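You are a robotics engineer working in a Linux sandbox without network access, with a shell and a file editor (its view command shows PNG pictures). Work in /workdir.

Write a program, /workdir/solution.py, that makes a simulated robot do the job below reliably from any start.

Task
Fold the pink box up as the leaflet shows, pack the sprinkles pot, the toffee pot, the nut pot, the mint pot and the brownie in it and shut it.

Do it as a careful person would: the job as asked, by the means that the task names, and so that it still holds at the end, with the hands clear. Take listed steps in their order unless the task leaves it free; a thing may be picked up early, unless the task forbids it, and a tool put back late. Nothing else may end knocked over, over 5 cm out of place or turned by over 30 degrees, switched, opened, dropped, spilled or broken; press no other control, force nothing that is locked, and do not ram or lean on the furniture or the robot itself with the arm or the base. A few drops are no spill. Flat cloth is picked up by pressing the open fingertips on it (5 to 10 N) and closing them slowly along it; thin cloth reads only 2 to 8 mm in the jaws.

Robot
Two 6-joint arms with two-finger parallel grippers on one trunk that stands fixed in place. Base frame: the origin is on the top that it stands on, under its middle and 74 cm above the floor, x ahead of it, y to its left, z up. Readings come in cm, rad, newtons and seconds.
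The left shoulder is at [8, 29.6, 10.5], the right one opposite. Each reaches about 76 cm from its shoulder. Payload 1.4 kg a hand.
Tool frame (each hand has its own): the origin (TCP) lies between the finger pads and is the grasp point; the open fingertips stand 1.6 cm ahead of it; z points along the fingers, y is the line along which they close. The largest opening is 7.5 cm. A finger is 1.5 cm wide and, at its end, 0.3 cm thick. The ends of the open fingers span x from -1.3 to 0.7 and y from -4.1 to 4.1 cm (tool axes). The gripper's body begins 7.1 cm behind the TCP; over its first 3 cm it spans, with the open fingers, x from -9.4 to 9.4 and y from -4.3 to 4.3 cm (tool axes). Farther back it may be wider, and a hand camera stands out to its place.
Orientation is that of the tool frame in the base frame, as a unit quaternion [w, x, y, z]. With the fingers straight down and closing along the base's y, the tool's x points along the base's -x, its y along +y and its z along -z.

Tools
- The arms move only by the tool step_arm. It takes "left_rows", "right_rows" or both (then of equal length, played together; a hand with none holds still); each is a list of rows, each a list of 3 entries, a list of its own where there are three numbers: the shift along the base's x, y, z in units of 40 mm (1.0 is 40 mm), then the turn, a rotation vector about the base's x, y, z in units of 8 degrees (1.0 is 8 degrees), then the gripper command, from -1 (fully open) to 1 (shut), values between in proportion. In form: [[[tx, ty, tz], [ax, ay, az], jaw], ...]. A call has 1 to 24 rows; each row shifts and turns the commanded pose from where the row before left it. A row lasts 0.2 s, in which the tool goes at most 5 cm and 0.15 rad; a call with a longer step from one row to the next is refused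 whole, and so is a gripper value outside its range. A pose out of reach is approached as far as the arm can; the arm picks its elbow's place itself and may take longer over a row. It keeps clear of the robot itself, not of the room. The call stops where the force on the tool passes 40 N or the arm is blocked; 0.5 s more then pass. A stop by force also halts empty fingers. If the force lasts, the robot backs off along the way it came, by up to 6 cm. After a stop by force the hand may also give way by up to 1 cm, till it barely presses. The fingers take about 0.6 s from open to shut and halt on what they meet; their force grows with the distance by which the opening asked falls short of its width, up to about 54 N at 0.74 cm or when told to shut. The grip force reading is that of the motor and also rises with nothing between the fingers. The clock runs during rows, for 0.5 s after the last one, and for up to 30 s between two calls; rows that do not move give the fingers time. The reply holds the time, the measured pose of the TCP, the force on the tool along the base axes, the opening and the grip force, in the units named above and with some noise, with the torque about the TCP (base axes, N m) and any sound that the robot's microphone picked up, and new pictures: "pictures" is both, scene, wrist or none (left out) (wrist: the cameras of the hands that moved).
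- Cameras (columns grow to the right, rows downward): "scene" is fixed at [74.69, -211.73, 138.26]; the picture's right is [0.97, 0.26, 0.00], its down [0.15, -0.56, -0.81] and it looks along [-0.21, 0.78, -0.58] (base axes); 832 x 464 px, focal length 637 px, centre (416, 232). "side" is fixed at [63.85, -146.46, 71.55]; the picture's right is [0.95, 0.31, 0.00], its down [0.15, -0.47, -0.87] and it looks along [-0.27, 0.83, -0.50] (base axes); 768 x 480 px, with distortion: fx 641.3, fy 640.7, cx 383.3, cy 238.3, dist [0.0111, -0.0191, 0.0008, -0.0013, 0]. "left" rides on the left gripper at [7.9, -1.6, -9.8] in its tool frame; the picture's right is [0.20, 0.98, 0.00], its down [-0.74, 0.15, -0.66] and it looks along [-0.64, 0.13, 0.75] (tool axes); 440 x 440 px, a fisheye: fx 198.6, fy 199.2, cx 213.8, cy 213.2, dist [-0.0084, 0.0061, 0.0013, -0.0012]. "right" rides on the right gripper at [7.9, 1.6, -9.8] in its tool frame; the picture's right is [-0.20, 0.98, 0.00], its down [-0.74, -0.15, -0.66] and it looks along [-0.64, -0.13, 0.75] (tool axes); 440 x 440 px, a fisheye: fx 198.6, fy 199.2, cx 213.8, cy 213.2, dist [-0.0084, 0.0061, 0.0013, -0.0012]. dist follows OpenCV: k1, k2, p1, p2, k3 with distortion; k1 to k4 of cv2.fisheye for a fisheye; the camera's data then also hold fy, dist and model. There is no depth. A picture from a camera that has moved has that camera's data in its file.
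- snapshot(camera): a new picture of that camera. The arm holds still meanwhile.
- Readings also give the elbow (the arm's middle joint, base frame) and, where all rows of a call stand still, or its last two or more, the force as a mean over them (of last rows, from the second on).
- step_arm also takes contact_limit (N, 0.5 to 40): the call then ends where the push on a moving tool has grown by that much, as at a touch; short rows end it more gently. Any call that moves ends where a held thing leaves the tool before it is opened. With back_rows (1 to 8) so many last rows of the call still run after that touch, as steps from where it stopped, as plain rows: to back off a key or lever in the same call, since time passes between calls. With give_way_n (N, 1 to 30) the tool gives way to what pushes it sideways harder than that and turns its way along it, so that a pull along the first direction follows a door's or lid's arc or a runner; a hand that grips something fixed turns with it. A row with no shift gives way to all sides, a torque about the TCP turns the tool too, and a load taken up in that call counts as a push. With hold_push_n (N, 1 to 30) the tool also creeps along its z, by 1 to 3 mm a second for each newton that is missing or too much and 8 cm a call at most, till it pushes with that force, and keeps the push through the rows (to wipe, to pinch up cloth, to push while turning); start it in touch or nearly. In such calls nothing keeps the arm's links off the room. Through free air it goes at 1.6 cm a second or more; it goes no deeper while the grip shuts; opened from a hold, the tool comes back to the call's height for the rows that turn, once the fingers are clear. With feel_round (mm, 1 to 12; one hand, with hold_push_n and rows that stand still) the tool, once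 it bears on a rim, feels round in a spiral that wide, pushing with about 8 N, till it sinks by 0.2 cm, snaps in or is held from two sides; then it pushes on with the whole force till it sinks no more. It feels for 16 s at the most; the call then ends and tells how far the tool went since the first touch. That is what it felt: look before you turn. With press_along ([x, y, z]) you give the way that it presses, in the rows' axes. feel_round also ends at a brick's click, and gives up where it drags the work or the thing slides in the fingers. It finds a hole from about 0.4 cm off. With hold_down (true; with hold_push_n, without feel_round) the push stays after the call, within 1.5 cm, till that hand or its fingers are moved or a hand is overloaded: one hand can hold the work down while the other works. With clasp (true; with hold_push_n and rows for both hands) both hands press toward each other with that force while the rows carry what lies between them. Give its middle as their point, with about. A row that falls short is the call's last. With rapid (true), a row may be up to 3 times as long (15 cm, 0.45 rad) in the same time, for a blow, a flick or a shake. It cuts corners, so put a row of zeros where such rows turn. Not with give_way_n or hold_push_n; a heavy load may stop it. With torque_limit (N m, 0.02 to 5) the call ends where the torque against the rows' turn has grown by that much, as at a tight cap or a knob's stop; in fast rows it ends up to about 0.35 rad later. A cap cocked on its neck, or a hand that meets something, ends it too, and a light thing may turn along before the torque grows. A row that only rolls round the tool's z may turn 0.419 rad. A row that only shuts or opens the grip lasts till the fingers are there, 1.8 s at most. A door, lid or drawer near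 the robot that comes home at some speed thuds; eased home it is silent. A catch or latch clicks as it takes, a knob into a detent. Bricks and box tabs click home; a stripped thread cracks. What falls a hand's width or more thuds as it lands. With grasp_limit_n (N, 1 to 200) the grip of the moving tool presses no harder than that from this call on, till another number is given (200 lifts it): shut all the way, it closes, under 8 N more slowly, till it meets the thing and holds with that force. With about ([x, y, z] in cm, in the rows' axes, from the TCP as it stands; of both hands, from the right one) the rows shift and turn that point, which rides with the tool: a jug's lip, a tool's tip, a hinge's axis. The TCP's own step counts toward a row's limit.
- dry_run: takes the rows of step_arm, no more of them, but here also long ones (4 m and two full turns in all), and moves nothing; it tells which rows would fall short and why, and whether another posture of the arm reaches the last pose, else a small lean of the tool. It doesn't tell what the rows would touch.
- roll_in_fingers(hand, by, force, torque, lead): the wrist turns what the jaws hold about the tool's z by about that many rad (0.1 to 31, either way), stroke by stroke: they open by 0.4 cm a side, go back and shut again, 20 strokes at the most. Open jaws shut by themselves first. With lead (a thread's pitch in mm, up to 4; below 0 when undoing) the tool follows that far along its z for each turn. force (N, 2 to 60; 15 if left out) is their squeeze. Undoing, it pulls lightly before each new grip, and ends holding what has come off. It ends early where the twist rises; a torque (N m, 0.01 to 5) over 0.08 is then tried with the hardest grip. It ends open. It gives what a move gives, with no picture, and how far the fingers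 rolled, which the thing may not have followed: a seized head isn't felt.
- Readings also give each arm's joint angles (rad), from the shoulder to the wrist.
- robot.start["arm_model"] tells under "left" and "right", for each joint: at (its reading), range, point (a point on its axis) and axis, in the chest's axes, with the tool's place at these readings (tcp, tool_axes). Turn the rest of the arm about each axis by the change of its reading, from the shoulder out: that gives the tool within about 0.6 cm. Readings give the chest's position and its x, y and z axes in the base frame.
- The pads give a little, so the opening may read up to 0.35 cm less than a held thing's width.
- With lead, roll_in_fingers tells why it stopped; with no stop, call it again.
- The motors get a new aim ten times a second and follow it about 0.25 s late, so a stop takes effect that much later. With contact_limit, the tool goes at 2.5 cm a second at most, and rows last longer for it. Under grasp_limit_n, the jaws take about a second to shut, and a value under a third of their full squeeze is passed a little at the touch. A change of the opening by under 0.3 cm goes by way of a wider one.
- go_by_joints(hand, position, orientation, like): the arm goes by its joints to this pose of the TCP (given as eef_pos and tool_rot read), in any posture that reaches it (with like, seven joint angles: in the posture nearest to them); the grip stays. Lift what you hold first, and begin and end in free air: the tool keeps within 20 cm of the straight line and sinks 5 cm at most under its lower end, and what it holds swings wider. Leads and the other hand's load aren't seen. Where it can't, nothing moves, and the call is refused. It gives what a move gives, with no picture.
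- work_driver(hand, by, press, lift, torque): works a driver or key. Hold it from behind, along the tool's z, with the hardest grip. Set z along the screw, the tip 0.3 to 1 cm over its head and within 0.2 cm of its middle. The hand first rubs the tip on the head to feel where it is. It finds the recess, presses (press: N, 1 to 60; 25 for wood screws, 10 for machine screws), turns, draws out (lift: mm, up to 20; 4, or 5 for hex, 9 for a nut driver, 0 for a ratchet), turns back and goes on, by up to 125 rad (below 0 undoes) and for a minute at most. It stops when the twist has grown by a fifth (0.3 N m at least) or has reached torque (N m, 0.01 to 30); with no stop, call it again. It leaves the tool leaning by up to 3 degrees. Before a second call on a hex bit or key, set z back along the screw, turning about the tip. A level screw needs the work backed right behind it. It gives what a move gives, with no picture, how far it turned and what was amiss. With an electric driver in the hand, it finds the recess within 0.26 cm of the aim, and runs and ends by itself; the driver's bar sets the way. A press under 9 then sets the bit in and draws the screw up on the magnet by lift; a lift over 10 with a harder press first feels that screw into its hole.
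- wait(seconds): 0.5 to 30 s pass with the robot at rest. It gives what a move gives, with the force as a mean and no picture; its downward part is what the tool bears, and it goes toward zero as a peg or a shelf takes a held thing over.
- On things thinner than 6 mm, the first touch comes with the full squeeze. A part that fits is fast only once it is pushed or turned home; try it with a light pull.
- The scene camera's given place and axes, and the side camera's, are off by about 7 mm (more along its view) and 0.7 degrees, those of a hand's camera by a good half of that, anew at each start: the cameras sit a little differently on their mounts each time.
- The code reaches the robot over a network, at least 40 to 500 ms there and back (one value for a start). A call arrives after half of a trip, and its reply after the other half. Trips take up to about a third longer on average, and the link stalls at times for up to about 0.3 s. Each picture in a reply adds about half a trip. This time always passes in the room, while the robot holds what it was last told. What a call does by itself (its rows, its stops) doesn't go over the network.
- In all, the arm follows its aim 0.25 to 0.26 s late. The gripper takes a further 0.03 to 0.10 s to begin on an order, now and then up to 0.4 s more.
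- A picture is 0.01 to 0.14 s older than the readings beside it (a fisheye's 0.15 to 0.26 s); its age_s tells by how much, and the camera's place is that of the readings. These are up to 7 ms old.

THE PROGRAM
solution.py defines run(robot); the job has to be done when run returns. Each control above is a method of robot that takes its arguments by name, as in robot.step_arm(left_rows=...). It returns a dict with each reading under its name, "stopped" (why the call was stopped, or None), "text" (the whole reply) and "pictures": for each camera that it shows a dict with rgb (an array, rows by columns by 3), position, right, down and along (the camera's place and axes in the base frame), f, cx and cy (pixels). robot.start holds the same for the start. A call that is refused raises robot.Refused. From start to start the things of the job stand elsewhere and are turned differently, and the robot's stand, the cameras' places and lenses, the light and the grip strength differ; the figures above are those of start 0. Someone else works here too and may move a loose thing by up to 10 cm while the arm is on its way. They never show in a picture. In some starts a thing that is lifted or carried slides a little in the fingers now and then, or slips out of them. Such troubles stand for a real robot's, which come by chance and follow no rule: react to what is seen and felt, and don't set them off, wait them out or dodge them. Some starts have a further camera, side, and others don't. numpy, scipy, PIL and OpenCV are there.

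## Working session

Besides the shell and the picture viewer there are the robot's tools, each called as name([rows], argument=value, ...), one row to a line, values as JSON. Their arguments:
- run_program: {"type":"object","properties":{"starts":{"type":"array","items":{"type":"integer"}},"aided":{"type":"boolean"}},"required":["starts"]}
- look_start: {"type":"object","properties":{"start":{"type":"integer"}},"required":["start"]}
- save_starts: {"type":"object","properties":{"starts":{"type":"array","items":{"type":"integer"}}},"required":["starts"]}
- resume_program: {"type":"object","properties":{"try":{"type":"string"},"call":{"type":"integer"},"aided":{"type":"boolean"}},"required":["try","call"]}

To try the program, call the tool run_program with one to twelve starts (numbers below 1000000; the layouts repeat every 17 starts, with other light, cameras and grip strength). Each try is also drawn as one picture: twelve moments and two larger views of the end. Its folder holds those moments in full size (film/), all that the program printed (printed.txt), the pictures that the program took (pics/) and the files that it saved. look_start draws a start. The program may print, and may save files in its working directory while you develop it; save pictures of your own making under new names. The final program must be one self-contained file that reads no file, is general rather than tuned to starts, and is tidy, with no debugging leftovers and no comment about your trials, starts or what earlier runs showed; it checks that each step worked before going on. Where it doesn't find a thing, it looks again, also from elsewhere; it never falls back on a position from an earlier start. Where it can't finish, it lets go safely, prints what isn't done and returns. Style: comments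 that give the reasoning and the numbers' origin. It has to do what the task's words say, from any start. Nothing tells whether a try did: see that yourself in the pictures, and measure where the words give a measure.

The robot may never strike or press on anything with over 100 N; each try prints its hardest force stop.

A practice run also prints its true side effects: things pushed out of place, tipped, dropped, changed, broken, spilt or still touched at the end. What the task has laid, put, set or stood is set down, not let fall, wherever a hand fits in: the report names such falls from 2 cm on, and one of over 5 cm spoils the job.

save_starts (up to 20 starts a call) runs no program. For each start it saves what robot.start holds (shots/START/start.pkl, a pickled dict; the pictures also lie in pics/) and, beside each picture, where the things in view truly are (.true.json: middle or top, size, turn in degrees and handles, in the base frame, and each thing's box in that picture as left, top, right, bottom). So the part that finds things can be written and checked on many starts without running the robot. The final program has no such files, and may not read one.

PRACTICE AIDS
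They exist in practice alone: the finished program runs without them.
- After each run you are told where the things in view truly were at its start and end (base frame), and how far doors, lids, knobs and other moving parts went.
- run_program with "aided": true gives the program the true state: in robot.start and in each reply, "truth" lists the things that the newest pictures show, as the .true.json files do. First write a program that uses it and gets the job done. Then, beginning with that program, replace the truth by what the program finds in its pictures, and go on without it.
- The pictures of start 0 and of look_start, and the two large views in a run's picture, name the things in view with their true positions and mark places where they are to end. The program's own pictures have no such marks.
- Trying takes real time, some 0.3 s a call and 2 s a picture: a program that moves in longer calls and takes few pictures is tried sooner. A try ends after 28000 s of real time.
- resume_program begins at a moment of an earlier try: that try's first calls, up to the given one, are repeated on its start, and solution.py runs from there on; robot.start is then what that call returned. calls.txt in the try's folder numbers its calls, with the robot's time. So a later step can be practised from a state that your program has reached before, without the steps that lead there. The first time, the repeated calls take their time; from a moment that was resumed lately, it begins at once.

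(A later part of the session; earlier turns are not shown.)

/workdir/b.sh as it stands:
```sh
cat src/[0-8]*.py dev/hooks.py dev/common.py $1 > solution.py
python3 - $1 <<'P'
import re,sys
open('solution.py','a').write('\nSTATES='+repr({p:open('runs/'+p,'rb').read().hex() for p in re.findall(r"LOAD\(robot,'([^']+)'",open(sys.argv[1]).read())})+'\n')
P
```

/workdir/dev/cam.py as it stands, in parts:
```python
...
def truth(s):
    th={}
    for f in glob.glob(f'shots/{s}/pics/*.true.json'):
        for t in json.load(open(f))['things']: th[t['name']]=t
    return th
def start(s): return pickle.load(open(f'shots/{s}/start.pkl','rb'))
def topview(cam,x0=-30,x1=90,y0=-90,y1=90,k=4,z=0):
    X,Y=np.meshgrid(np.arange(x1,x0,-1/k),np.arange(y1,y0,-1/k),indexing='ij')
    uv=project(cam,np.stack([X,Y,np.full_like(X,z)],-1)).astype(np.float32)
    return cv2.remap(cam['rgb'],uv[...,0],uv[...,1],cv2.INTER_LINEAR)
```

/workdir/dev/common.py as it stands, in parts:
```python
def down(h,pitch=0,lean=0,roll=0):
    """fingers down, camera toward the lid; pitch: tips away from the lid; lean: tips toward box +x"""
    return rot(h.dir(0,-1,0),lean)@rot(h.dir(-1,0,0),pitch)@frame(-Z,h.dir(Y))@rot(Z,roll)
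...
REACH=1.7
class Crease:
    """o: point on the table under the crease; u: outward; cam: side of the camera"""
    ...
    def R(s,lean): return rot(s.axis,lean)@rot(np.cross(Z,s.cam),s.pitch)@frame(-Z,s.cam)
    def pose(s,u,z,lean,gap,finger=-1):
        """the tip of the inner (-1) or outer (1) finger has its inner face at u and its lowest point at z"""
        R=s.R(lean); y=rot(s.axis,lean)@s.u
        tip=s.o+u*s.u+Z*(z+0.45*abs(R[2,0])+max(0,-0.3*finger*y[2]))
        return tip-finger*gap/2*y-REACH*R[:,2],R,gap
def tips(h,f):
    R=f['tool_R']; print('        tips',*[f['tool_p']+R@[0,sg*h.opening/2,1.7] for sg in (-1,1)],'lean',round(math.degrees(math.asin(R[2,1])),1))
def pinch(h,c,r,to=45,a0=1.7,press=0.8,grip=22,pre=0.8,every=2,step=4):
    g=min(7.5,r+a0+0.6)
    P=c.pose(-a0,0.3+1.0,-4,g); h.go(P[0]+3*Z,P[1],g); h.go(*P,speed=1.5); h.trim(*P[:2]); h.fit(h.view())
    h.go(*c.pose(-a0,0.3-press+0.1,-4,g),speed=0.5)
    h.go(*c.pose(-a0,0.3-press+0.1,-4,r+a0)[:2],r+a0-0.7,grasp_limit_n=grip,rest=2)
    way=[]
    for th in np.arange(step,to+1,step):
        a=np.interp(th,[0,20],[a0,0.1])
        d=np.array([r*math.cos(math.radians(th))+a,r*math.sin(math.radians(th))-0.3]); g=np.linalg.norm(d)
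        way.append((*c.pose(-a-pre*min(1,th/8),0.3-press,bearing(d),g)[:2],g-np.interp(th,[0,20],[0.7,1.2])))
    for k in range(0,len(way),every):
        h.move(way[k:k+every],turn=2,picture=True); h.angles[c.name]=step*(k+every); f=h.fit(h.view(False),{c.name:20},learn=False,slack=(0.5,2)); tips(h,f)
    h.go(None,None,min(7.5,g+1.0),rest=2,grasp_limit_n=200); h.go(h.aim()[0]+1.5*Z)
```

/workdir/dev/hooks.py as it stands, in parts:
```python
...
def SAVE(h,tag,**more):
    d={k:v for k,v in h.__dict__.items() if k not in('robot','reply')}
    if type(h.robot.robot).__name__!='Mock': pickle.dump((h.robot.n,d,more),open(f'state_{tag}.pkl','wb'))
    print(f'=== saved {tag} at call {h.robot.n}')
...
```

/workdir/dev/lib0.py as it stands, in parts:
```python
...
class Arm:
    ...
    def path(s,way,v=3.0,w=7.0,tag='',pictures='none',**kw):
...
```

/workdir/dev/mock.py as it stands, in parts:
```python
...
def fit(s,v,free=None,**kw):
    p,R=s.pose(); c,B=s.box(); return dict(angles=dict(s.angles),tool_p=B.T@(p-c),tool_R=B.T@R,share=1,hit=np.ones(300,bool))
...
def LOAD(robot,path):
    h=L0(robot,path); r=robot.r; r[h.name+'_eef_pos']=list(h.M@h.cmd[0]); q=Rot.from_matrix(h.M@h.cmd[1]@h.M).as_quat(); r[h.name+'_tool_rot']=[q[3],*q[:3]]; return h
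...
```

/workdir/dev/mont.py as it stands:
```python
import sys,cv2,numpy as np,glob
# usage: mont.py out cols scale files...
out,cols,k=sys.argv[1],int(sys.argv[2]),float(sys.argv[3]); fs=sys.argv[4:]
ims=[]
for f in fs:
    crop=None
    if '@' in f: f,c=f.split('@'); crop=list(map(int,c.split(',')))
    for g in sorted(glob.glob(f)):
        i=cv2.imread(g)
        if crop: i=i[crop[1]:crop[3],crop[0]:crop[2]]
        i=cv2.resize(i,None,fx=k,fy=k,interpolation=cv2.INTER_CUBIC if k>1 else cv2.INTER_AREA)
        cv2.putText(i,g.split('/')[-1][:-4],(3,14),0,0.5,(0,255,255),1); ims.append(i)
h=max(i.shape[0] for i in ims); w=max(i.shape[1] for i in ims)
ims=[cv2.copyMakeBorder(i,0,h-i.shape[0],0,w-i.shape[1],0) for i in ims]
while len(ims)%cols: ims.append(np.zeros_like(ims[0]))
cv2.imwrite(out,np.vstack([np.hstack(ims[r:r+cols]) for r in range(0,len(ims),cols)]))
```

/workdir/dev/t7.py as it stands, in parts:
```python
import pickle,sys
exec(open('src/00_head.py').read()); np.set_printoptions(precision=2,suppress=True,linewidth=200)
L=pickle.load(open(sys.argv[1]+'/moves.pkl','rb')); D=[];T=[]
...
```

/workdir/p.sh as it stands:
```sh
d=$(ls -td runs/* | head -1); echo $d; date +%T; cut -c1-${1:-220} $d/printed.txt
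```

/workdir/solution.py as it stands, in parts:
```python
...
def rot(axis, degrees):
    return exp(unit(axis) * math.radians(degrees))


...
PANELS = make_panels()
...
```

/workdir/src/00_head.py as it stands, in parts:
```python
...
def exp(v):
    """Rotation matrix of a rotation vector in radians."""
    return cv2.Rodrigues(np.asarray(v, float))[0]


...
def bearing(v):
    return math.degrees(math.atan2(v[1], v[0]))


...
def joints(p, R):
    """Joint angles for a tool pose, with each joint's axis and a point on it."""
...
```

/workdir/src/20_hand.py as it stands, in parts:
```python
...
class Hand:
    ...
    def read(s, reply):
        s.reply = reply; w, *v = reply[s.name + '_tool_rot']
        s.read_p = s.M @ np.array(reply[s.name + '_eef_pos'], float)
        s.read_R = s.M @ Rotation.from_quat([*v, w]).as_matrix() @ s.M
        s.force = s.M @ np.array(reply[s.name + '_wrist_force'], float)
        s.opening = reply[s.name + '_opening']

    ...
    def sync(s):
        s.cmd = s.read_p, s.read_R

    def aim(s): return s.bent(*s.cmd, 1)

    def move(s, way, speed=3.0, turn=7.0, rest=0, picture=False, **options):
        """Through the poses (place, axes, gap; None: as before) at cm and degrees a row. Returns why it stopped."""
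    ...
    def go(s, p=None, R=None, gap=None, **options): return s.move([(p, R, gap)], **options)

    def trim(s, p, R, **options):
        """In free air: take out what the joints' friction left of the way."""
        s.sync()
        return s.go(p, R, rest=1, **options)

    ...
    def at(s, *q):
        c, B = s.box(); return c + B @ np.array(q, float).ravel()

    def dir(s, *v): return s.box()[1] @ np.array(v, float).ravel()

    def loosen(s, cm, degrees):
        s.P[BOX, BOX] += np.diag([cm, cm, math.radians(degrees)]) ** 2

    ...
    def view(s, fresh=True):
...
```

```bash
cd /workdir && cat > dev/lay.py <<'E'
import sys; sys.path.insert(0,'dev'); sys.path.insert(0,'.')
import cam, numpy as np, cv2, math
import solution as S
k=4
def px(P): P=np.atleast_2d(P); return np.round(np.c_[(90-P[:,1])*k,(90-P[:,0])*k]).astype(np.int32)
ims=[]
for s in map(int,sys.argv[2:]):
    st=cam.start(s); t=cam.truth(s)
    im=cam.topview(st['pictures']['scene'],k=k)[...,::-1].copy()
    for n,v in t.items():
        if 'size' in v and 'centre' in v:
            R=S.rot(S.Z,v['yaw'])[:2,:2]; c=np.array(v['centre'][:2])
            if n=='pink box':
                for p in S.PANELS.values(): cv2.polylines(im,[px(np.array(p[3])@R.T+c)],True,(255,0,255),1)
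            else:
                q=np.array([(-1,-1),(1,-1),(1,1),(-1,1)])*v['size'][:2]/2
                cv2.polylines(im,[px(q@R.T+c)],True,(0,255,255),1); cv2.putText(im,n[:7],tuple(px(c)[0]),0,0.35,(0,255,255))
    for c,r in (((6,30),60),((6,-30),60),((6,30),5),((6,-30),5),((0,0),4.5)): cv2.circle(im,tuple(px(c)[0]),int(r*k),(255,200,0),1)
    cv2.putText(im,str(s),(5,20),0,0.7,(0,0,255),2); ims.append(im)
while len(ims)%2: ims.append(ims[0]*0)
cv2.imwrite(sys.argv[1],np.vstack([np.hstack(ims[i:i+2]) for i in range(0,len(ims),2)]))
E
python3 dev/lay.py /tmp/a.png 0 2 3 4 39 6; python3 dev/lay.py /tmp/b.png 7 8 9 10 11 12; python3 dev/lay.py /tmp/c.png 13 14 15 16 1 18
```

```text
(no output)
```

View /tmp/a.png

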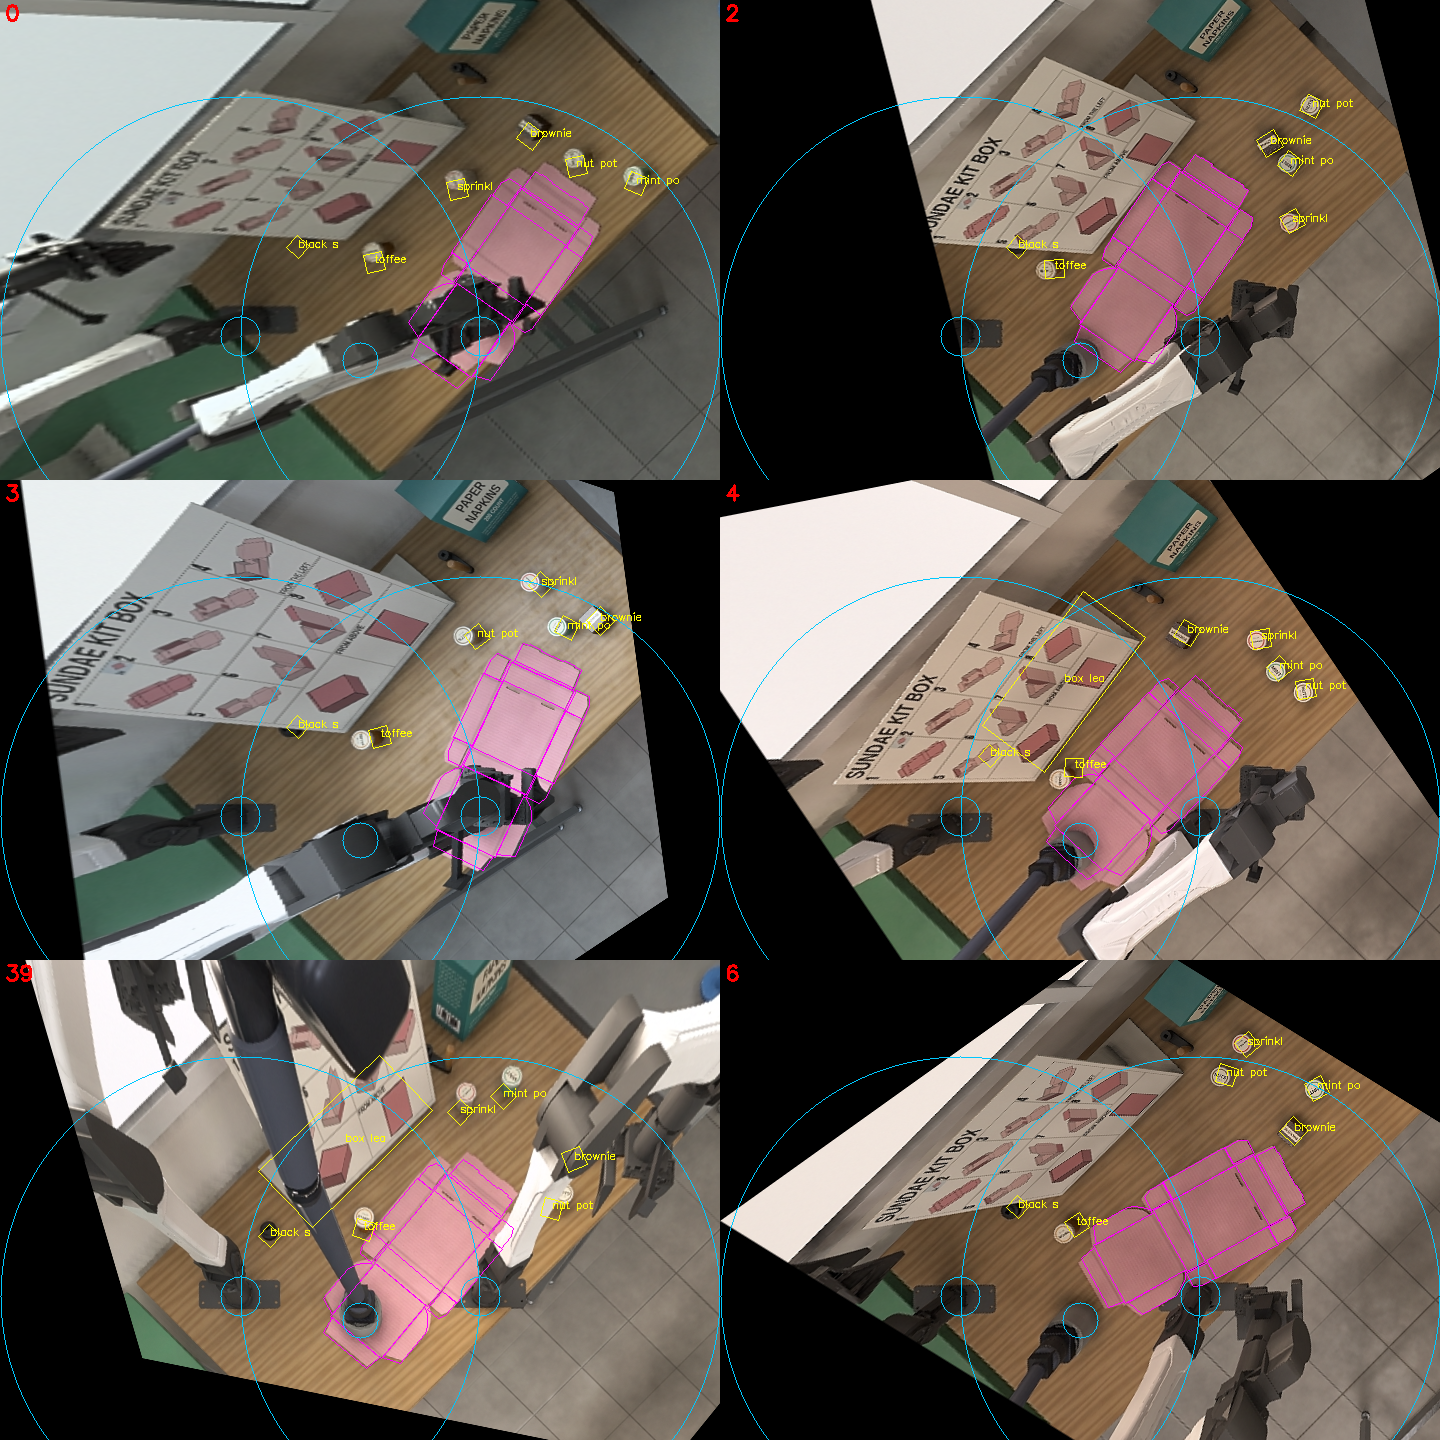

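View /tmp/b.png

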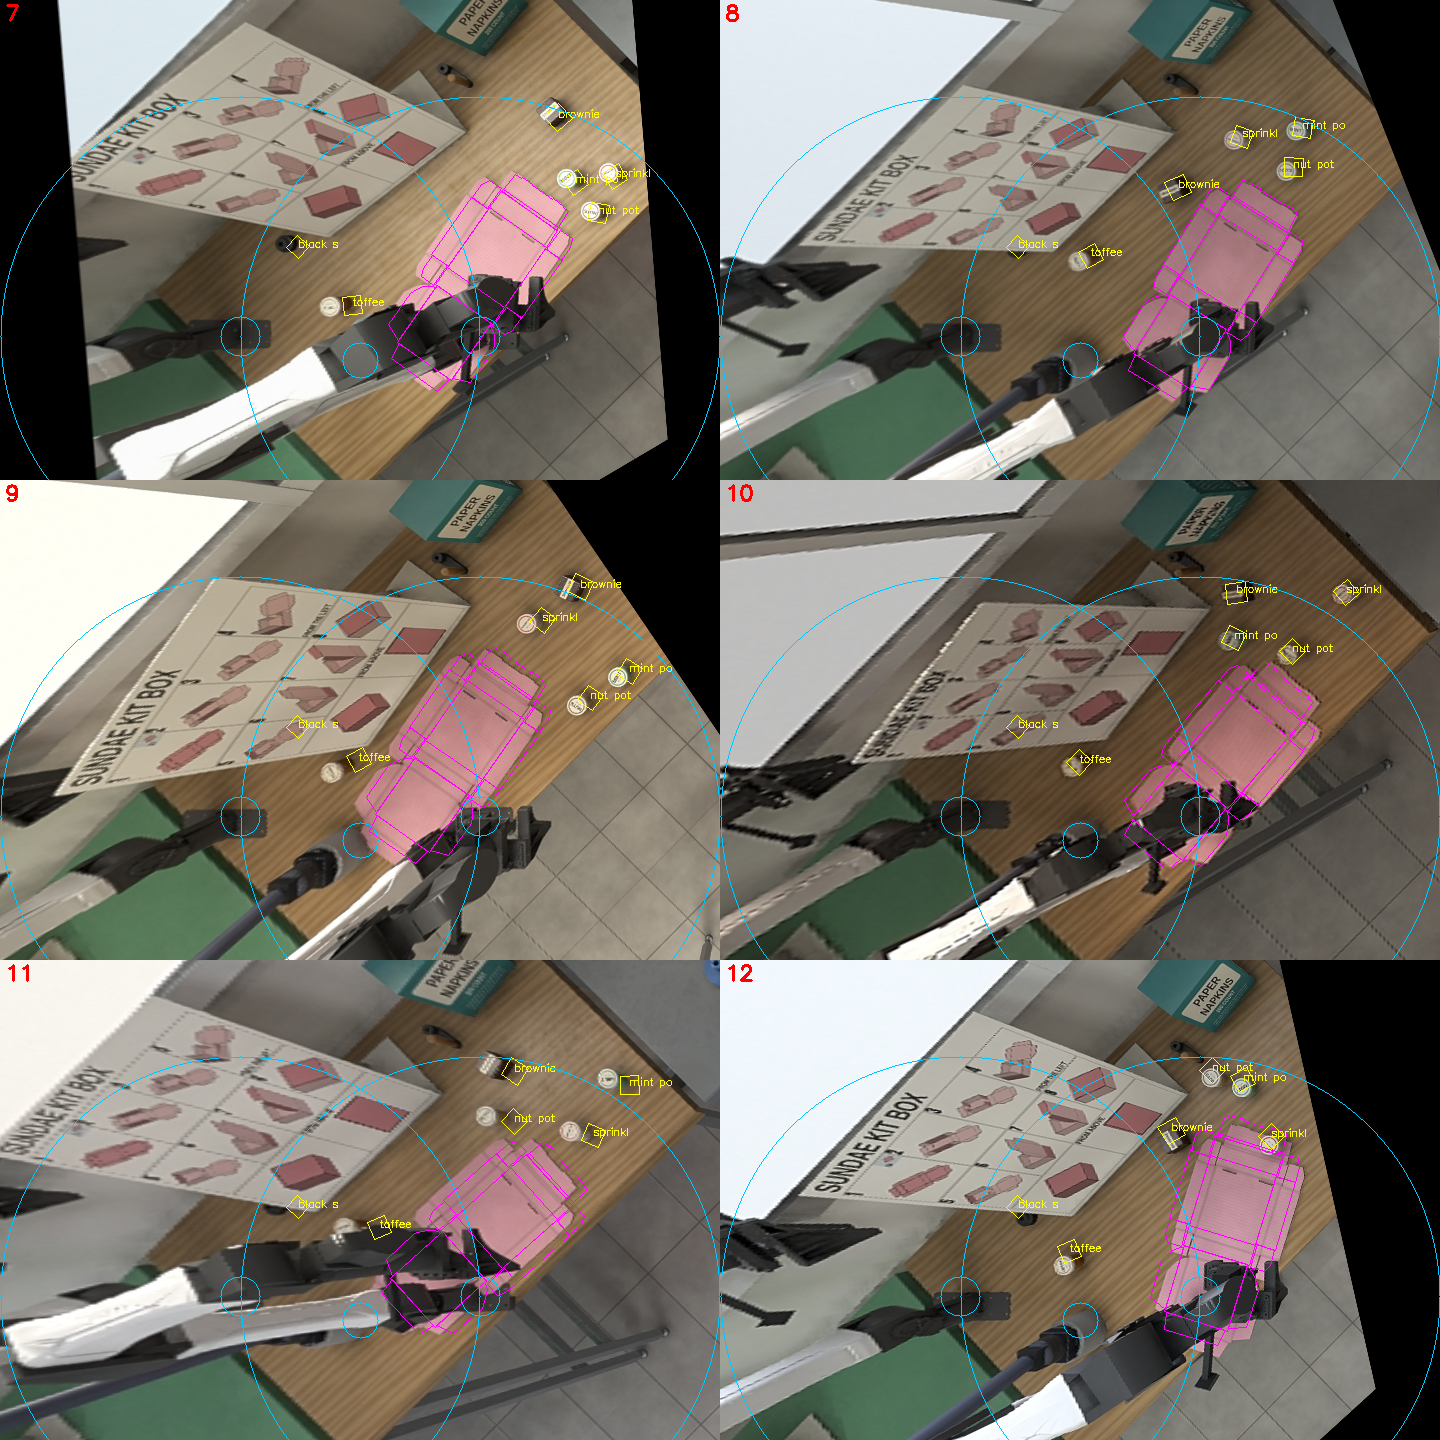

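View /tmp/c.png

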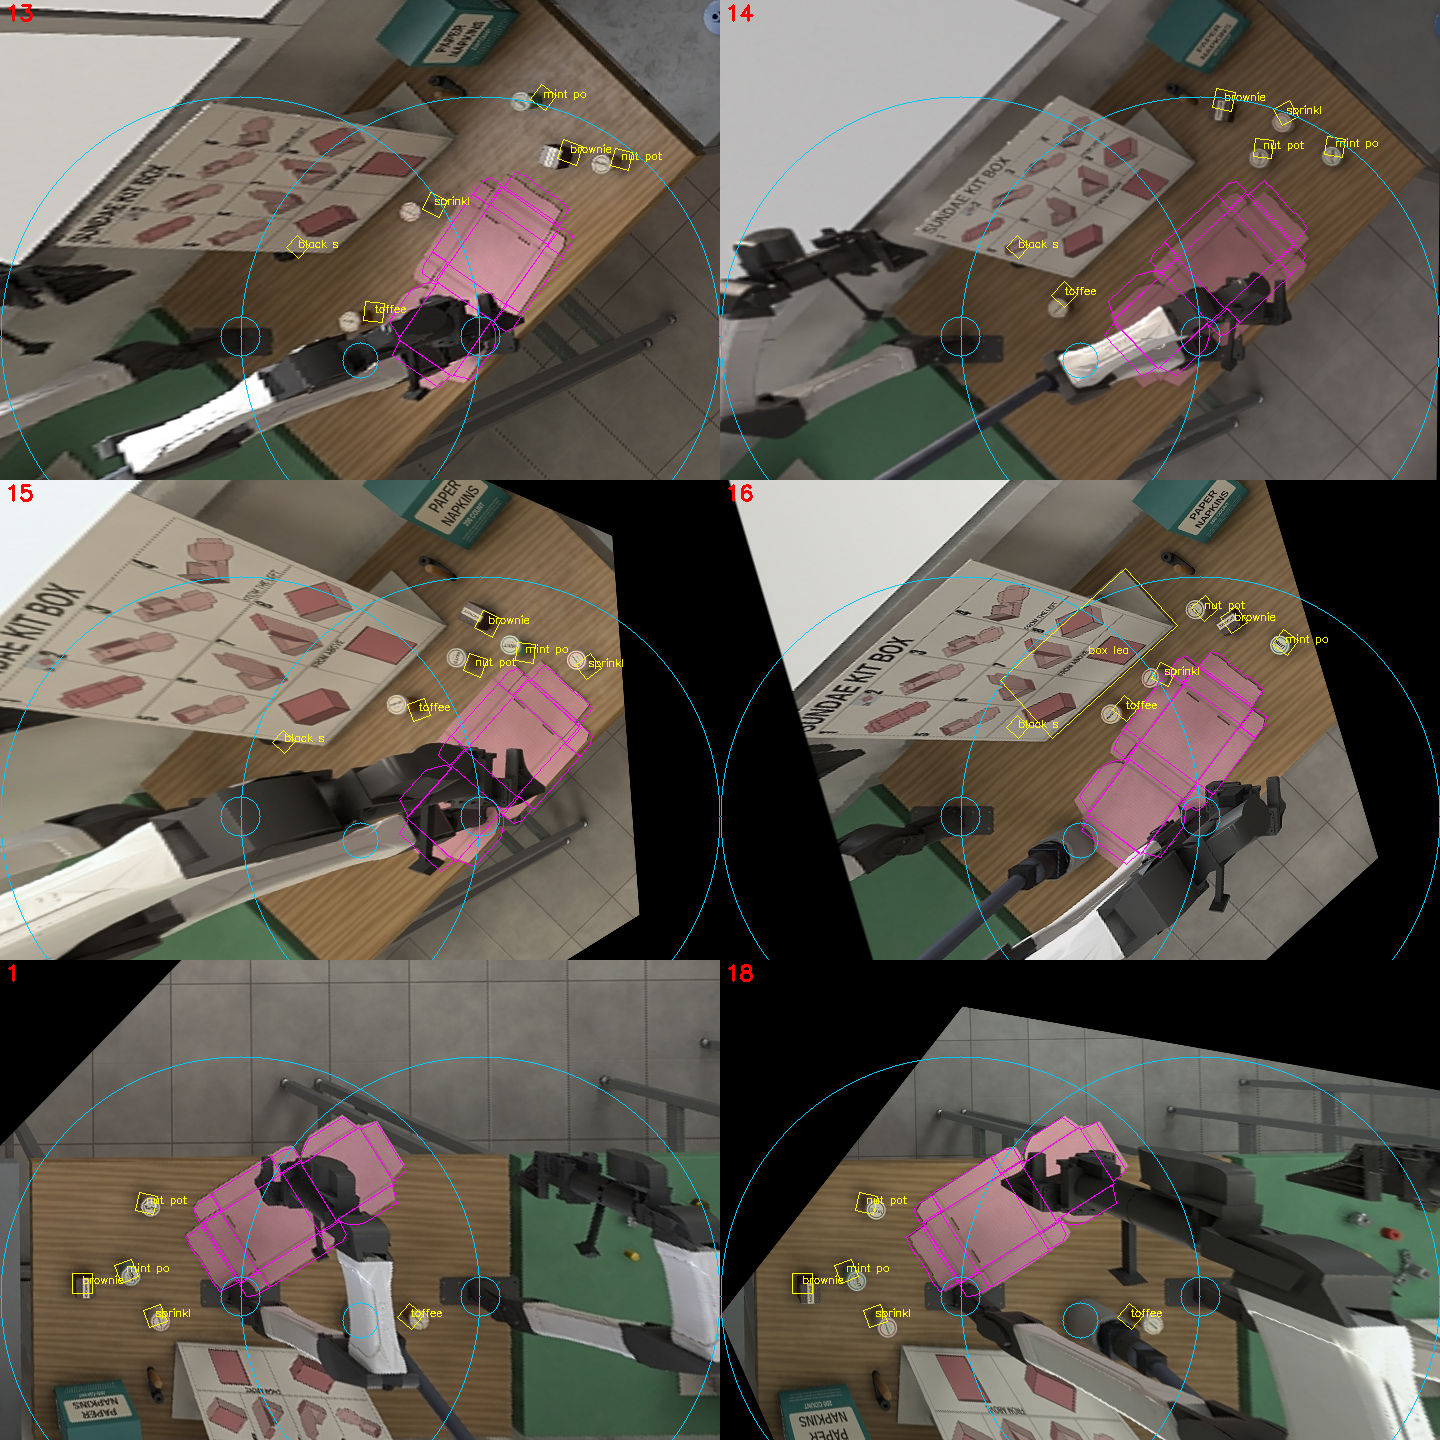

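```bash
cd /workdir && cat > dev/e5.py <<'E'
def lift(h,c,r,to=42,a0=1.8,press=1.0,grip=18,pre=2.6,step=3):
    g=min(7.5,r+a0+0.55)
    P=c.pose(-a0,0.3+1.0,-4,g); h.go(P[0]+3*Z,P[1],g); h.go(*P,speed=1.5); h.trim(*P[:2]); h.fit(h.view())
    h.go(*c.pose(-a0,0.3-press,-4,g),speed=0.5)
    way=[(*c.pose(-a0,0.3-press,-4,r+a0)[:2],r+a0-0.5)]*2
    for th in np.arange(step,to+1,step):
        a=np.interp(th,[0,40],[a0,a0-0.6])
        d=np.array([r*math.cos(math.radians(th))+a,r*math.sin(math.radians(th))-0.3]); g=np.linalg.norm(d)
        k=pre*np.interp(th,[0,12,24,40],[0,1,1,0.7])
        way.append((*c.pose(-a-k,0.3-press,bearing(d)-2.5*k,g)[:2],g-0.8))
    h.move(way,turn=4,picture=True,grasp_limit_n=grip); h.angles[c.name]=to; f=h.fit(h.view(False),{c.name:20},learn=False,slack=(0.5,2)); tips(h,f)
    h.go(None,None,min(7.5,g+1.0),rest=2,grasp_limit_n=200); h.go(h.aim()[0]+1.5*Z+pre*c.u)
def run(robot):
    h=LOAD(robot,'016_start3/state_cal.pkl')
    c=Crease(h.at(8.65,-2,0),h.dir(X),h.dir(Y),20); c.name='sideR'
    lift(h,c,5.15)
    h.go(h.at(6,-2,7),down(h,10)); h.loosen(.5,2); h.angles['sideR']=25; h.fit(h.view(),{'sideR':15})
    SAVE(h,'a')
E
sh b.sh dev/e5.py; python3 dev/mock.py 3
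```

```text
mock done
```

resume_program(try="016_start3", call=16, aided=true)

```text
start 3: the program ran to its end; ended at 40 s after 10 calls; force stops 1, the hardest at 40 N; side effects: none; picture: runs/020_start3/film.png
truly, at the start (base frame, cm): pink box middle [28.0, -39.6, 0.2], turned 65.0 degrees; sprinkles pot middle [63.9, -45.2, 1.4], turned -133.0 degrees; pink box inside top [27.8, -39.6, 0.3], turned 65.0 degrees; toffee pot middle [25.9, -4.9, 1.4], turned -165.0 degrees; nut pot middle [50.9, -29.2, 1.4], turned 129.0 degrees; mint pot middle [53.1, -51.7, 1.4], turned 152.0 degrees; brownie middle [54.9, -60.0, 1.2], turned -46.0 degrees; pink box left side middle [23.2, -49.8, 0.2], turned to 0.0 degrees (shut 90.0, open 0.0); pink box left back ear middle [12.6, -44.8, 0.2], turned to 0.0 degrees (shut 90.0, open 0.0); black shaft seal middle [28.3, 15.6, 0.7], turned -43.0 degrees; pink box left front ear middle [33.8, -54.8, 0.2], turned to -0.0 degrees (shut 90.0, open 0.0); pink box back wall middle [17.4, -34.6, 0.2], turned to -0.0 degrees (shut 90.0, open 0.0); pink box left lid wing middle [2.6, -39.0, 0.2], turned to 0.0 degrees (shut 90.0, open 0.0); pink box front wall middle [38.6, -44.6, 0.2], turned to -0.0 degrees (shut 90.0, open 0.0); pink box lid middle [7.2, -29.9, 0.2], turned to 0.0 degrees (shut 90.0, open 0.0); pink box wall top middle [41.2, -45.9, 0.2], turned to -0.0 degrees (shut 90.0, open 0.0)
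truly, at the end (base frame, cm): pink box middle [28.1, -39.7, 0.2], turned 65.0 degrees; sprinkles pot middle [63.9, -45.2, 1.4], turned -133.0 degrees; pink box inside top [27.9, -39.6, 0.3], turned 65.0 degrees; toffee pot middle [25.9, -4.9, 1.4], turned -165.0 degrees; nut pot middle [50.9, -29.2, 1.4], turned 129.0 degrees; mint pot middle [53.1, -51.7, 1.4], turned 152.0 degrees; brownie middle [54.9, -60.0, 1.2], turned -46.0 degrees; pink box right side middle [32.9, -29.5, 0.2], turned to 0.1 degrees (shut 90.0, open 0.0); pink box right front ear middle [43.5, -34.5, 0.2], turned to 0.1 degrees (shut 90.0, open 0.0); pink box front wall middle [38.7, -44.7, 0.2], turned to 0.0 degrees (shut 90.0, open 0.0); pink box wall top middle [41.3, -45.9, 0.2], turned to -0.0 degrees (shut 90.0, open 0.0); pink box right back ear middle [22.3, -24.6, 0.2], turned to 0.1 degrees (shut 90.0, open 0.0); pink box back wall middle [17.5, -34.7, 0.2], turned to -0.0 degrees (shut 90.0, open 0.0); pink box inner wall middle [43.9, -47.1, 0.2], turned to -0.0 degrees (shut 90.0, open 0.0); pink box left side middle [23.3, -49.9, 0.2], turned to 0.1 degrees (shut 90.0, open 0.0); black shaft seal middle [28.3, 15.6, 0.7], turned -43.0 degrees
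truly, parts that move: pink box left side turns from 90 (shut) to 0 (open) degrees: 0 at the start, 0 to 0.1 on the way, 0.1 at the end; pink box left back ear turns from 90 (shut) to 0 (open) degrees: 0 at the start, 0 to 0 on the way, 0 at the end; pink box left front ear turns from 90 (shut) to 0 (open) degrees: -0 at the start, -0 to -0 on the way, -0 at the end; pink box back wall turns from 90 (shut) to 0 (open) degrees: -0 at the start, -0 to 0.1 on the way, -0 at the end; pink box left lid wing turns from 90 (shut) to 0 (open) degrees: 0 at the start, 0 to 0 on the way, 0 at the end; pink box front wall turns from 90 (shut) to 0 (open) degrees: -0 at the start, -0 to -0 on the way, 0 at the end; pink box lid turns from 90 (shut) to 0 (open) degrees: 0 at the start, 0 to 0 on the way, 0 at the end; pink box wall top turns from 90 (shut) to 0 (open) degrees: -0 at the start, -0 to -0 on the way, -0 at the end
#17 lift:552           t=28 box[10.58 -1.16  5.87] err[-0.13  0.28  0.08] r[ 0.8 -0.1  1.1] F[ 0. -0.  0.] o=7.5/7.50 g=0.0  
#18 lift:552           t=30 box[10.62 -1.17  2.93] err[-0.1   0.27  0.14] r[ 0.7 -0.1  0.5] F[-0.  0.  1.] o=7.5/7.50 g=0.0  
#19 lift:552           t=31 box[10.76 -1.53  2.76] err[ 0.04 -0.09 -0.04] r[-0.4  0.   0.1] F[-1. -1.  0.] o=7.5/7.50 g=0.1  
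#20    fit 230/260 d[-0.   0.2 -0.2][0.1  0.   0.02] tcp[10.82 -1.54  2.74] box[ 28.93 -39.15] 65.3  | T: BOX [28.0, -39.6, 0.2] 65.0 tilt 0
#21 lift:553           t=33 box[10.6  -1.11  1.5 ] err[-0.12  0.23  0.7 ] r[0.1 0.2 0.2] F[-5.  7. 34.] o=7.44/7.50 g=0.1  
#22 lift:560           t=36 box[10.58 -1.64  2.3 ] err[0. 0. 0.] r[0. 0. 0.] F[-0.  5. 18.] o=6.26/5.13 g=0.1 stopped in row 8 (right hand): the force on the tool passed its limit at 40 N (the readings are from after the 
#22    fit 137/190 d[-0.8  0.1 -0.3][-0.02  0.03 -0.07] tcp[10.49 -1.69  2.37] box[ 28.93 -39.15] 65.3 sideR=31.3~2.9 | T: BOX [28.1, -39.7, 0.2] 65.0 tilt 0
        tips [ 7.52 -2.22  0.47] [13.75 -2.42  1.12] lean 5.9
#23 lift:561           t=37 box[10.87 -1.66  2.38] err[0.28 0.   0.07] r[ 0.4 -0.6 -0.1] F[ 2.  5. 19.] o=6.91/6.93 g=0.0  
#24 lift:561           t=38 box[13.14 -1.48  3.29] err[-0.06  0.2  -0.53] r[0.4 0.1 0.5] F[-1.  2. -0.] o=6.92/6.93 g=0.0  
#25 run:566            t=40 box[ 5.91 -2.21  6.46] err[-0.1  -0.19 -0.54] r[-0.7  0.6 -1.9] F[-1.  2. -0.] o=6.92/6.93 g=0.0  
#26    fit 244/279 d[ 0.   0.1 -0.2][0.08 0.12 0.01] tcp[ 5.67 -1.59  6.45] box[ 29.02 -39.27] 65.5 sideR=47.2~0.9 | T: BOX [28.1, -39.7, 0.2] 65.0 tilt 0
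=== saved a at call 26
```

```bash
cd /workdir && python3 - <<'E'
import re
s=open('src/00_head.py').read()
s+='''

# N cm per rad, measured by pressing a fingertip on the table.
STIFFNESS = np.array([200.0, 300, 350, 18, 17, 8]) * 100


def loaded(p, R, force, point):
    """The pose to ask for, so that the soft joints stand at (p, R) while the tool presses with this force at this point."""
    _, axes, at = joints(p, R)
    give = np.cross(axes, point - at) @ force / STIFFNESS
    for j in range(5, -1, -1):
        H = exp(give[j] * axes[j])
        p, R = at[j] + H @ (p - at[j]), H @ R
    return p, R
'''
open('src/00_head.py','w').write(s)
s=open('dev/common.py').read()
s=s[:s.index('def pinch')]
s=s.replace("def pose(s,u,z,lean,gap,finger=-1):","def pose(s,u,z,lean,gap,finger=-1,press=0,push=0):")
s=s.replace("return tip-finger*gap/2*y-REACH*R[:,2],R,gap","return (*loaded(tip-finger*gap/2*y-REACH*R[:,2],R,-press*Z-push*s.u,tip),gap)")
open('dev/common.py','w').write(s)
E
cat > dev/e5.py <<'E'
def lift(h,c,r,to=42,a0=1.8,press=22,grip=18,push=7,step=3):
    g=min(7.5,r+a0+0.55)
    P=c.pose(-a0,0.3+1.0,-4,g); h.go(P[0]+3*Z,P[1],g); h.go(*P,speed=1.5); h.trim(*P[:2]); h.fit(h.view())
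    h.go(*c.pose(-a0,0.3,-4,g),speed=0.5);h.go(*c.pose(-a0,0.3,-4,g,press=press),speed=0.5)
    h.go(None,None,r+a0-0.5,rest=1,grasp_limit_n=grip)
    way=[]
    for th in np.arange(step,to+1,step):
        a=np.interp(th,[0,40],[a0,a0-0.6])
        d=np.array([r*math.cos(math.radians(th))+a,r*math.sin(math.radians(th))-0.3]); g=np.linalg.norm(d)
        way.append((*c.pose(-a,0.3,bearing(d),g,press=press,push=push*np.interp(th,[0,12],[0.3,1]))[:2],g-0.8))
    for k in range(0,len(way),3):
        h.move(way[k:k+3],turn=4,picture=True); h.angles[c.name]=step*(k+3); f=h.fit(h.view(False),{c.name:20},learn=False,slack=(0.5,2)); tips(h,f)
    h.go(None,None,min(7.5,g+1.0),rest=2,grasp_limit_n=200); h.sync(); h.go(h.aim()[0]+1.5*Z)
def run(robot):
    h=LOAD(robot,'016_start3/state_cal.pkl')
    c=Crease(h.at(8.65,-2,0),h.dir(X),h.dir(Y),20); c.name='sideR'
    lift(h,c,5.15)
    h.go(h.at(6,-2,7),down(h,10)); h.loosen(.5,2); h.angles['sideR']=25; h.fit(h.view(),{'sideR':15})
    SAVE(h,'a')
E
sh b.sh dev/e5.py; python3 dev/mock.py 3
```

```text
mock done
```

resume_program(try="016_start3", call=16, aided=true)

```text
start 3: the program ran to its end; ended at 49 s after 16 calls; force stops 0; side effects: none; picture: runs/021_start3/film.png
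truly, at the start (base frame, cm): pink box middle [28.0, -39.6, 0.2], turned 65.0 degrees; sprinkles pot middle [63.9, -45.2, 1.4], turned -133.0 degrees; pink box inside top [27.8, -39.6, 0.3], turned 65.0 degrees; toffee pot middle [25.9, -4.9, 1.4], turned -165.0 degrees; nut pot middle [50.9, -29.2, 1.4], turned 129.0 degrees; mint pot middle [53.1, -51.7, 1.4], turned 152.0 degrees; brownie middle [54.9, -60.0, 1.2], turned -46.0 degrees; pink box left side middle [23.2, -49.8, 0.2], turned to 0.0 degrees (shut 90.0, open 0.0); pink box left back ear middle [12.6, -44.8, 0.2], turned to 0.0 degrees (shut 90.0, open 0.0); black shaft seal middle [28.3, 15.6, 0.7], turned -43.0 degrees; pink box left front ear middle [33.8, -54.8, 0.2], turned to -0.0 degrees (shut 90.0, open 0.0); pink box back wall middle [17.4, -34.6, 0.2], turned to -0.0 degrees (shut 90.0, open 0.0); pink box left lid wing middle [2.6, -39.0, 0.2], turned to 0.0 degrees (shut 90.0, open 0.0); pink box front wall middle [38.6, -44.6, 0.2], turned to -0.0 degrees (shut 90.0, open 0.0); pink box lid middle [7.2, -29.9, 0.2], turned to 0.0 degrees (shut 90.0, open 0.0); pink box wall top middle [41.2, -45.9, 0.2], turned to -0.0 degrees (shut 90.0, open 0.0)
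truly, at the end (base frame, cm): pink box middle [26.8, -41.1, 0.2], turned 63.0 degrees; sprinkles pot middle [63.9, -45.2, 1.4], turned -133.0 degrees; pink box inside top [26.6, -41.1, 0.3], turned 63.0 degrees; toffee pot middle [25.9, -4.9, 1.4], turned -165.0 degrees; nut pot middle [50.9, -29.2, 1.4], turned 129.0 degrees; mint pot middle [53.1, -51.7, 1.4], turned 152.0 degrees; brownie middle [54.9, -60.0, 1.2], turned -46.0 degrees; pink box right side middle [31.8, -31.1, 0.2], turned to 0.5 degrees (shut 90.0, open 0.0); pink box front wall middle [37.2, -46.5, 0.2], turned to 0.0 degrees (shut 90.0, open 0.0); pink box right front ear middle [42.3, -36.5, 0.2], turned to 0.2 degrees (shut 90.0, open 0.0); pink box back wall middle [16.3, -35.8, 0.2], turned to 0.0 degrees (shut 90.0, open 0.0); pink box right back ear middle [21.4, -25.9, 0.2], turned to 0.3 degrees (shut 90.0, open 0.0); pink box wall top middle [39.8, -47.8, 0.2], turned to -0.0 degrees (shut 90.0, open 0.0); pink box left side middle [21.7, -51.1, 0.2], turned to 0.1 degrees (shut 90.0, open 0.0); pink box inner wall middle [42.3, -49.1, 0.2], turned to -0.0 degrees (shut 90.0, open 0.0); black shaft seal middle [28.3, 15.6, 0.7], turned -43.0 degrees
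truly, parts that move: pink box left side turns from 90 (shut) to 0 (open) degrees: 0 at the start, 0 to 0.1 on the way, 0.1 at the end; pink box left back ear turns from 90 (shut) to 0 (open) degrees: 0 at the start, 0 to 0 on the way, 0 at the end; pink box left front ear turns from 90 (shut) to 0 (open) degrees: -0 at the start, -0 to -0 on the way, -0 at the end; pink box back wall turns from 90 (shut) to 0 (open) degrees: -0 at the start, -0 to 0.1 on the way, 0 at the end; pink box left lid wing turns from 90 (shut) to 0 (open) degrees: 0 at the start, 0 to 0 on the way, 0 at the end; pink box front wall turns from 90 (shut) to 0 (open) degrees: -0 at the start, -0 to 0.1 on the way, 0 at the end; pink box lid turns from 90 (shut) to 0 (open) degrees: 0 at the start, 0 to 0 on the way, 0 at the end; pink box wall top turns from 90 (shut) to 0 (open) degrees: -0 at the start, -0 to -0 on the way, -0 at the end
50 g=0.1  
#23 lift:555           t=36 box[10.99 -0.93  1.5 ] err[-0.38 -1.11  0.68] r[-3.3  1.5  0.1] F[-5.  3. 29.] o=6.86/6.45 g=0.2  
#24 lift:562           t=37 box[10.43 -0.87  1.84] err[ 1.86 -1.79  0.74] r[-4.4 -4.7 -1.6] F[ 7.  2. 22.] o=5.97/5.97 g=0.1  
#24    fit 197/216 d[-1.4  0.2 -0.3][ 0.19 -0.25  0.29] tcp[10.54 -1.28  2.39] box[ 28.93 -39.15] 65.3 sideR=0.6~1.2 | T: BOX [28.1, -39.4, 0.2] 65.0 tilt 0, sideR=0.5
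        tips [ 7.68 -1.75  0.55] [13.63 -1.98  1.05] lean 4.9
#25 lift:562           t=39 box[10.17 -0.84  2.24] err[ 2.54 -1.94  1.02] r[-4.2 -7.  -1.5] F[ 8.  1. 21.] o=6.07/5.76 g=0.0  
#25    fit 181/196 d[-1.5 -0.5 -0.4][ 0.07 -0.24  0.28] tcp[10.23 -1.26  2.78] box[ 28.93 -39.15] 65.3 sideR=1.0~1.3 | T: BOX [28.1, -39.4, 0.2] 65.0 tilt 0, sideR=0.5
        tips [ 7.6  -1.75  0.56] [13.52 -1.94  1.87] lean 12.5
#26 lift:562           t=40 box[ 9.66 -0.95  2.58] err[ 2.59 -1.97  1.35] r[-4.  -7.5 -1.8] F[ 6.  1. 21.] o=5.46/5.52 g=0.0  
#26    fit 185/196 d[-1.1  0.  -0.4][ 0.08 -0.17  0.22] tcp[ 9.68 -1.26  3.  ] box[ 28.93 -39.15] 65.3 sideR=1.1~1.3 | T: BOX [28.1, -39.4, 0.2] 65.0 tilt 0, sideR=0.5
        tips [ 7.58 -1.75  0.61] [12.75 -1.95  2.35] lean 18.6
#27 lift:562           t=42 box[ 9.24 -1.01  2.77] err[ 2.69 -1.75  1.61] r[-3.4 -8.3 -1.4] F[ 6.  1. 20.] o=5.21/5.27 g=0.1  
#27    fit 198/211 d[-1.1 -0.2 -0.5][ 0.02 -0.09  0.24] tcp[ 9.2  -1.24  3.2 ] box[ 28.93 -39.15] 65.3 sideR=0.6~1.0 | T: BOX [28.1, -39.4, 0.2] 65.0 tilt 0, sideR=0.5
        tips [ 7.54 -1.75  0.62] [12.22 -1.92  2.91] lean 26.2
#28 lift:562           t=44 box[ 8.89 -1.09  2.98] err[ 2.68 -1.53  1.92] r[-3.  -8.9 -1.2] F[ 6. -0. 20.] o=4.97/5.13 g=0.1  
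#28    fit 115/154 d[-0.9 -0.4 -0.4][-0.09 -0.11  0.12] tcp[ 8.78 -1.32  3.27] box[ 28.93 -39.15] 65.3 sideR=73.3~1.5 | T: BOX [28.1, -39.4, 0.2] 65.0 tilt 0, sideR=0.5
        tips [ 7.48 -1.85  0.6 ] [11.71 -1.98  3.2 ] lean 31.5
#29 lift:563           t=45 box[ 9.49 -1.    3.35] err[ 3.28 -1.41  2.29] r[ -2.9 -11.3  -0.5] F[ 7.  2. 24.] o=6.83/6.93 g=0.1  
#30 lift:563           t=46 box[ 8.14 -0.98  3.61] err[-1.35  0.04 -1.25] r[-0.1  5.  -0.1] F[ 3. -1.  7.] o=6.91/6.93 g=0.0  
#31 run:568            t=48 box[ 3.1  -0.95  4.4 ] err[-2.9   1.08 -2.6 ] r[1.1 9.8 0.7] F[-1.  2. -0.] o=6.99/6.93 g=0.1  
#32    fit 240/254 d[ 0.1 -0.1  1.5][ 1.64 -0.19 -0.  ] tcp[ 4.7  -0.99  4.45] box[ 27.88 -40.65] 63.9 sideR=0.3~0.8 | T: BOX [26.8, -41.1, 0.2] 63.0 tilt 0, sideR=0.5
=== saved a at call 32
```

```bash
cd /workdir && sh p.sh 230 | head -12; python3 dev/mont.py /tmp/m.png 3 1 'runs/021_start3/fit0[23]*.jpg'
```

```text
runs/021_start3
18:56:50
#17 lift:553           t=28 box[10.58 -1.16  5.87] err[-0.13  0.28  0.08] r[ 0.8 -0.1  1.1] F[ 0. -0.  0.] o=7.5/7.50 g=0.0  
#18 lift:553           t=30 box[10.62 -1.17  2.93] err[-0.1   0.27  0.14] r[ 0.7 -0.1  0.5] F[-0.  0.  1.] o=7.5/7.50 g=0.0  
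#19 lift:553           t=31 box[10.76 -1.53  2.76] err[ 0.04 -0.09 -0.04] r[-0.4  0.   0.1] F[-1. -1.  0.] o=7.5/7.50 g=0.1  
#20    fit 230/260 d[-0.1  0.2 -0.2][0.1  0.01 0.02] tcp[10.82 -1.54  2.74] box[ 28.93 -39.15] 65.3  | T: BOX [28.0, -39.6, 0.2] 65.0 tilt 0
#21 lift:554           t=33 box[10.7  -1.36  2.05] err[-0.01 -0.01  0.25] r[-0.2  0.1  0.2] F[-1.  2. 19.] o=7.48/7.50 g=0.1  
#22 lift:554           t=34 box[10.81 -0.94  1.55] err[-0.55 -1.14  0.75] r[-3.3  2.3  0.5] F[-9.  3. 29.] o=7.45/7.50 g=0.1  
#23 lift:555           t=36 box[10.99 -0.93  1.5 ] err[-0.38 -1.11  0.68] r[-3.3  1.5  0.1] F[-5.  3. 29.] o=6.86/6.45 g=0.2  
#24 lift:562           t=37 box[10.43 -0.87  1.84] err[ 1.86 -1.79  0.74] r[-4.4 -4.7 -1.6] F[ 7.  2. 22.] o=5.97/5.97 g=0.1  
#24    fit 197/216 d[-1.4  0.2 -0.3][ 0.19 -0.25  0.29] tcp[10.54 -1.28  2.39] box[ 28.93 -39.15] 65.3 sideR=0.6~1.2 | T: BOX [28.1, -39.4, 0.2] 65.0 tilt 0, sideR=0.5
        tips [ 7.68 -1.75  0.55] [13.63 -1.98  1.05] lean 4.9
```

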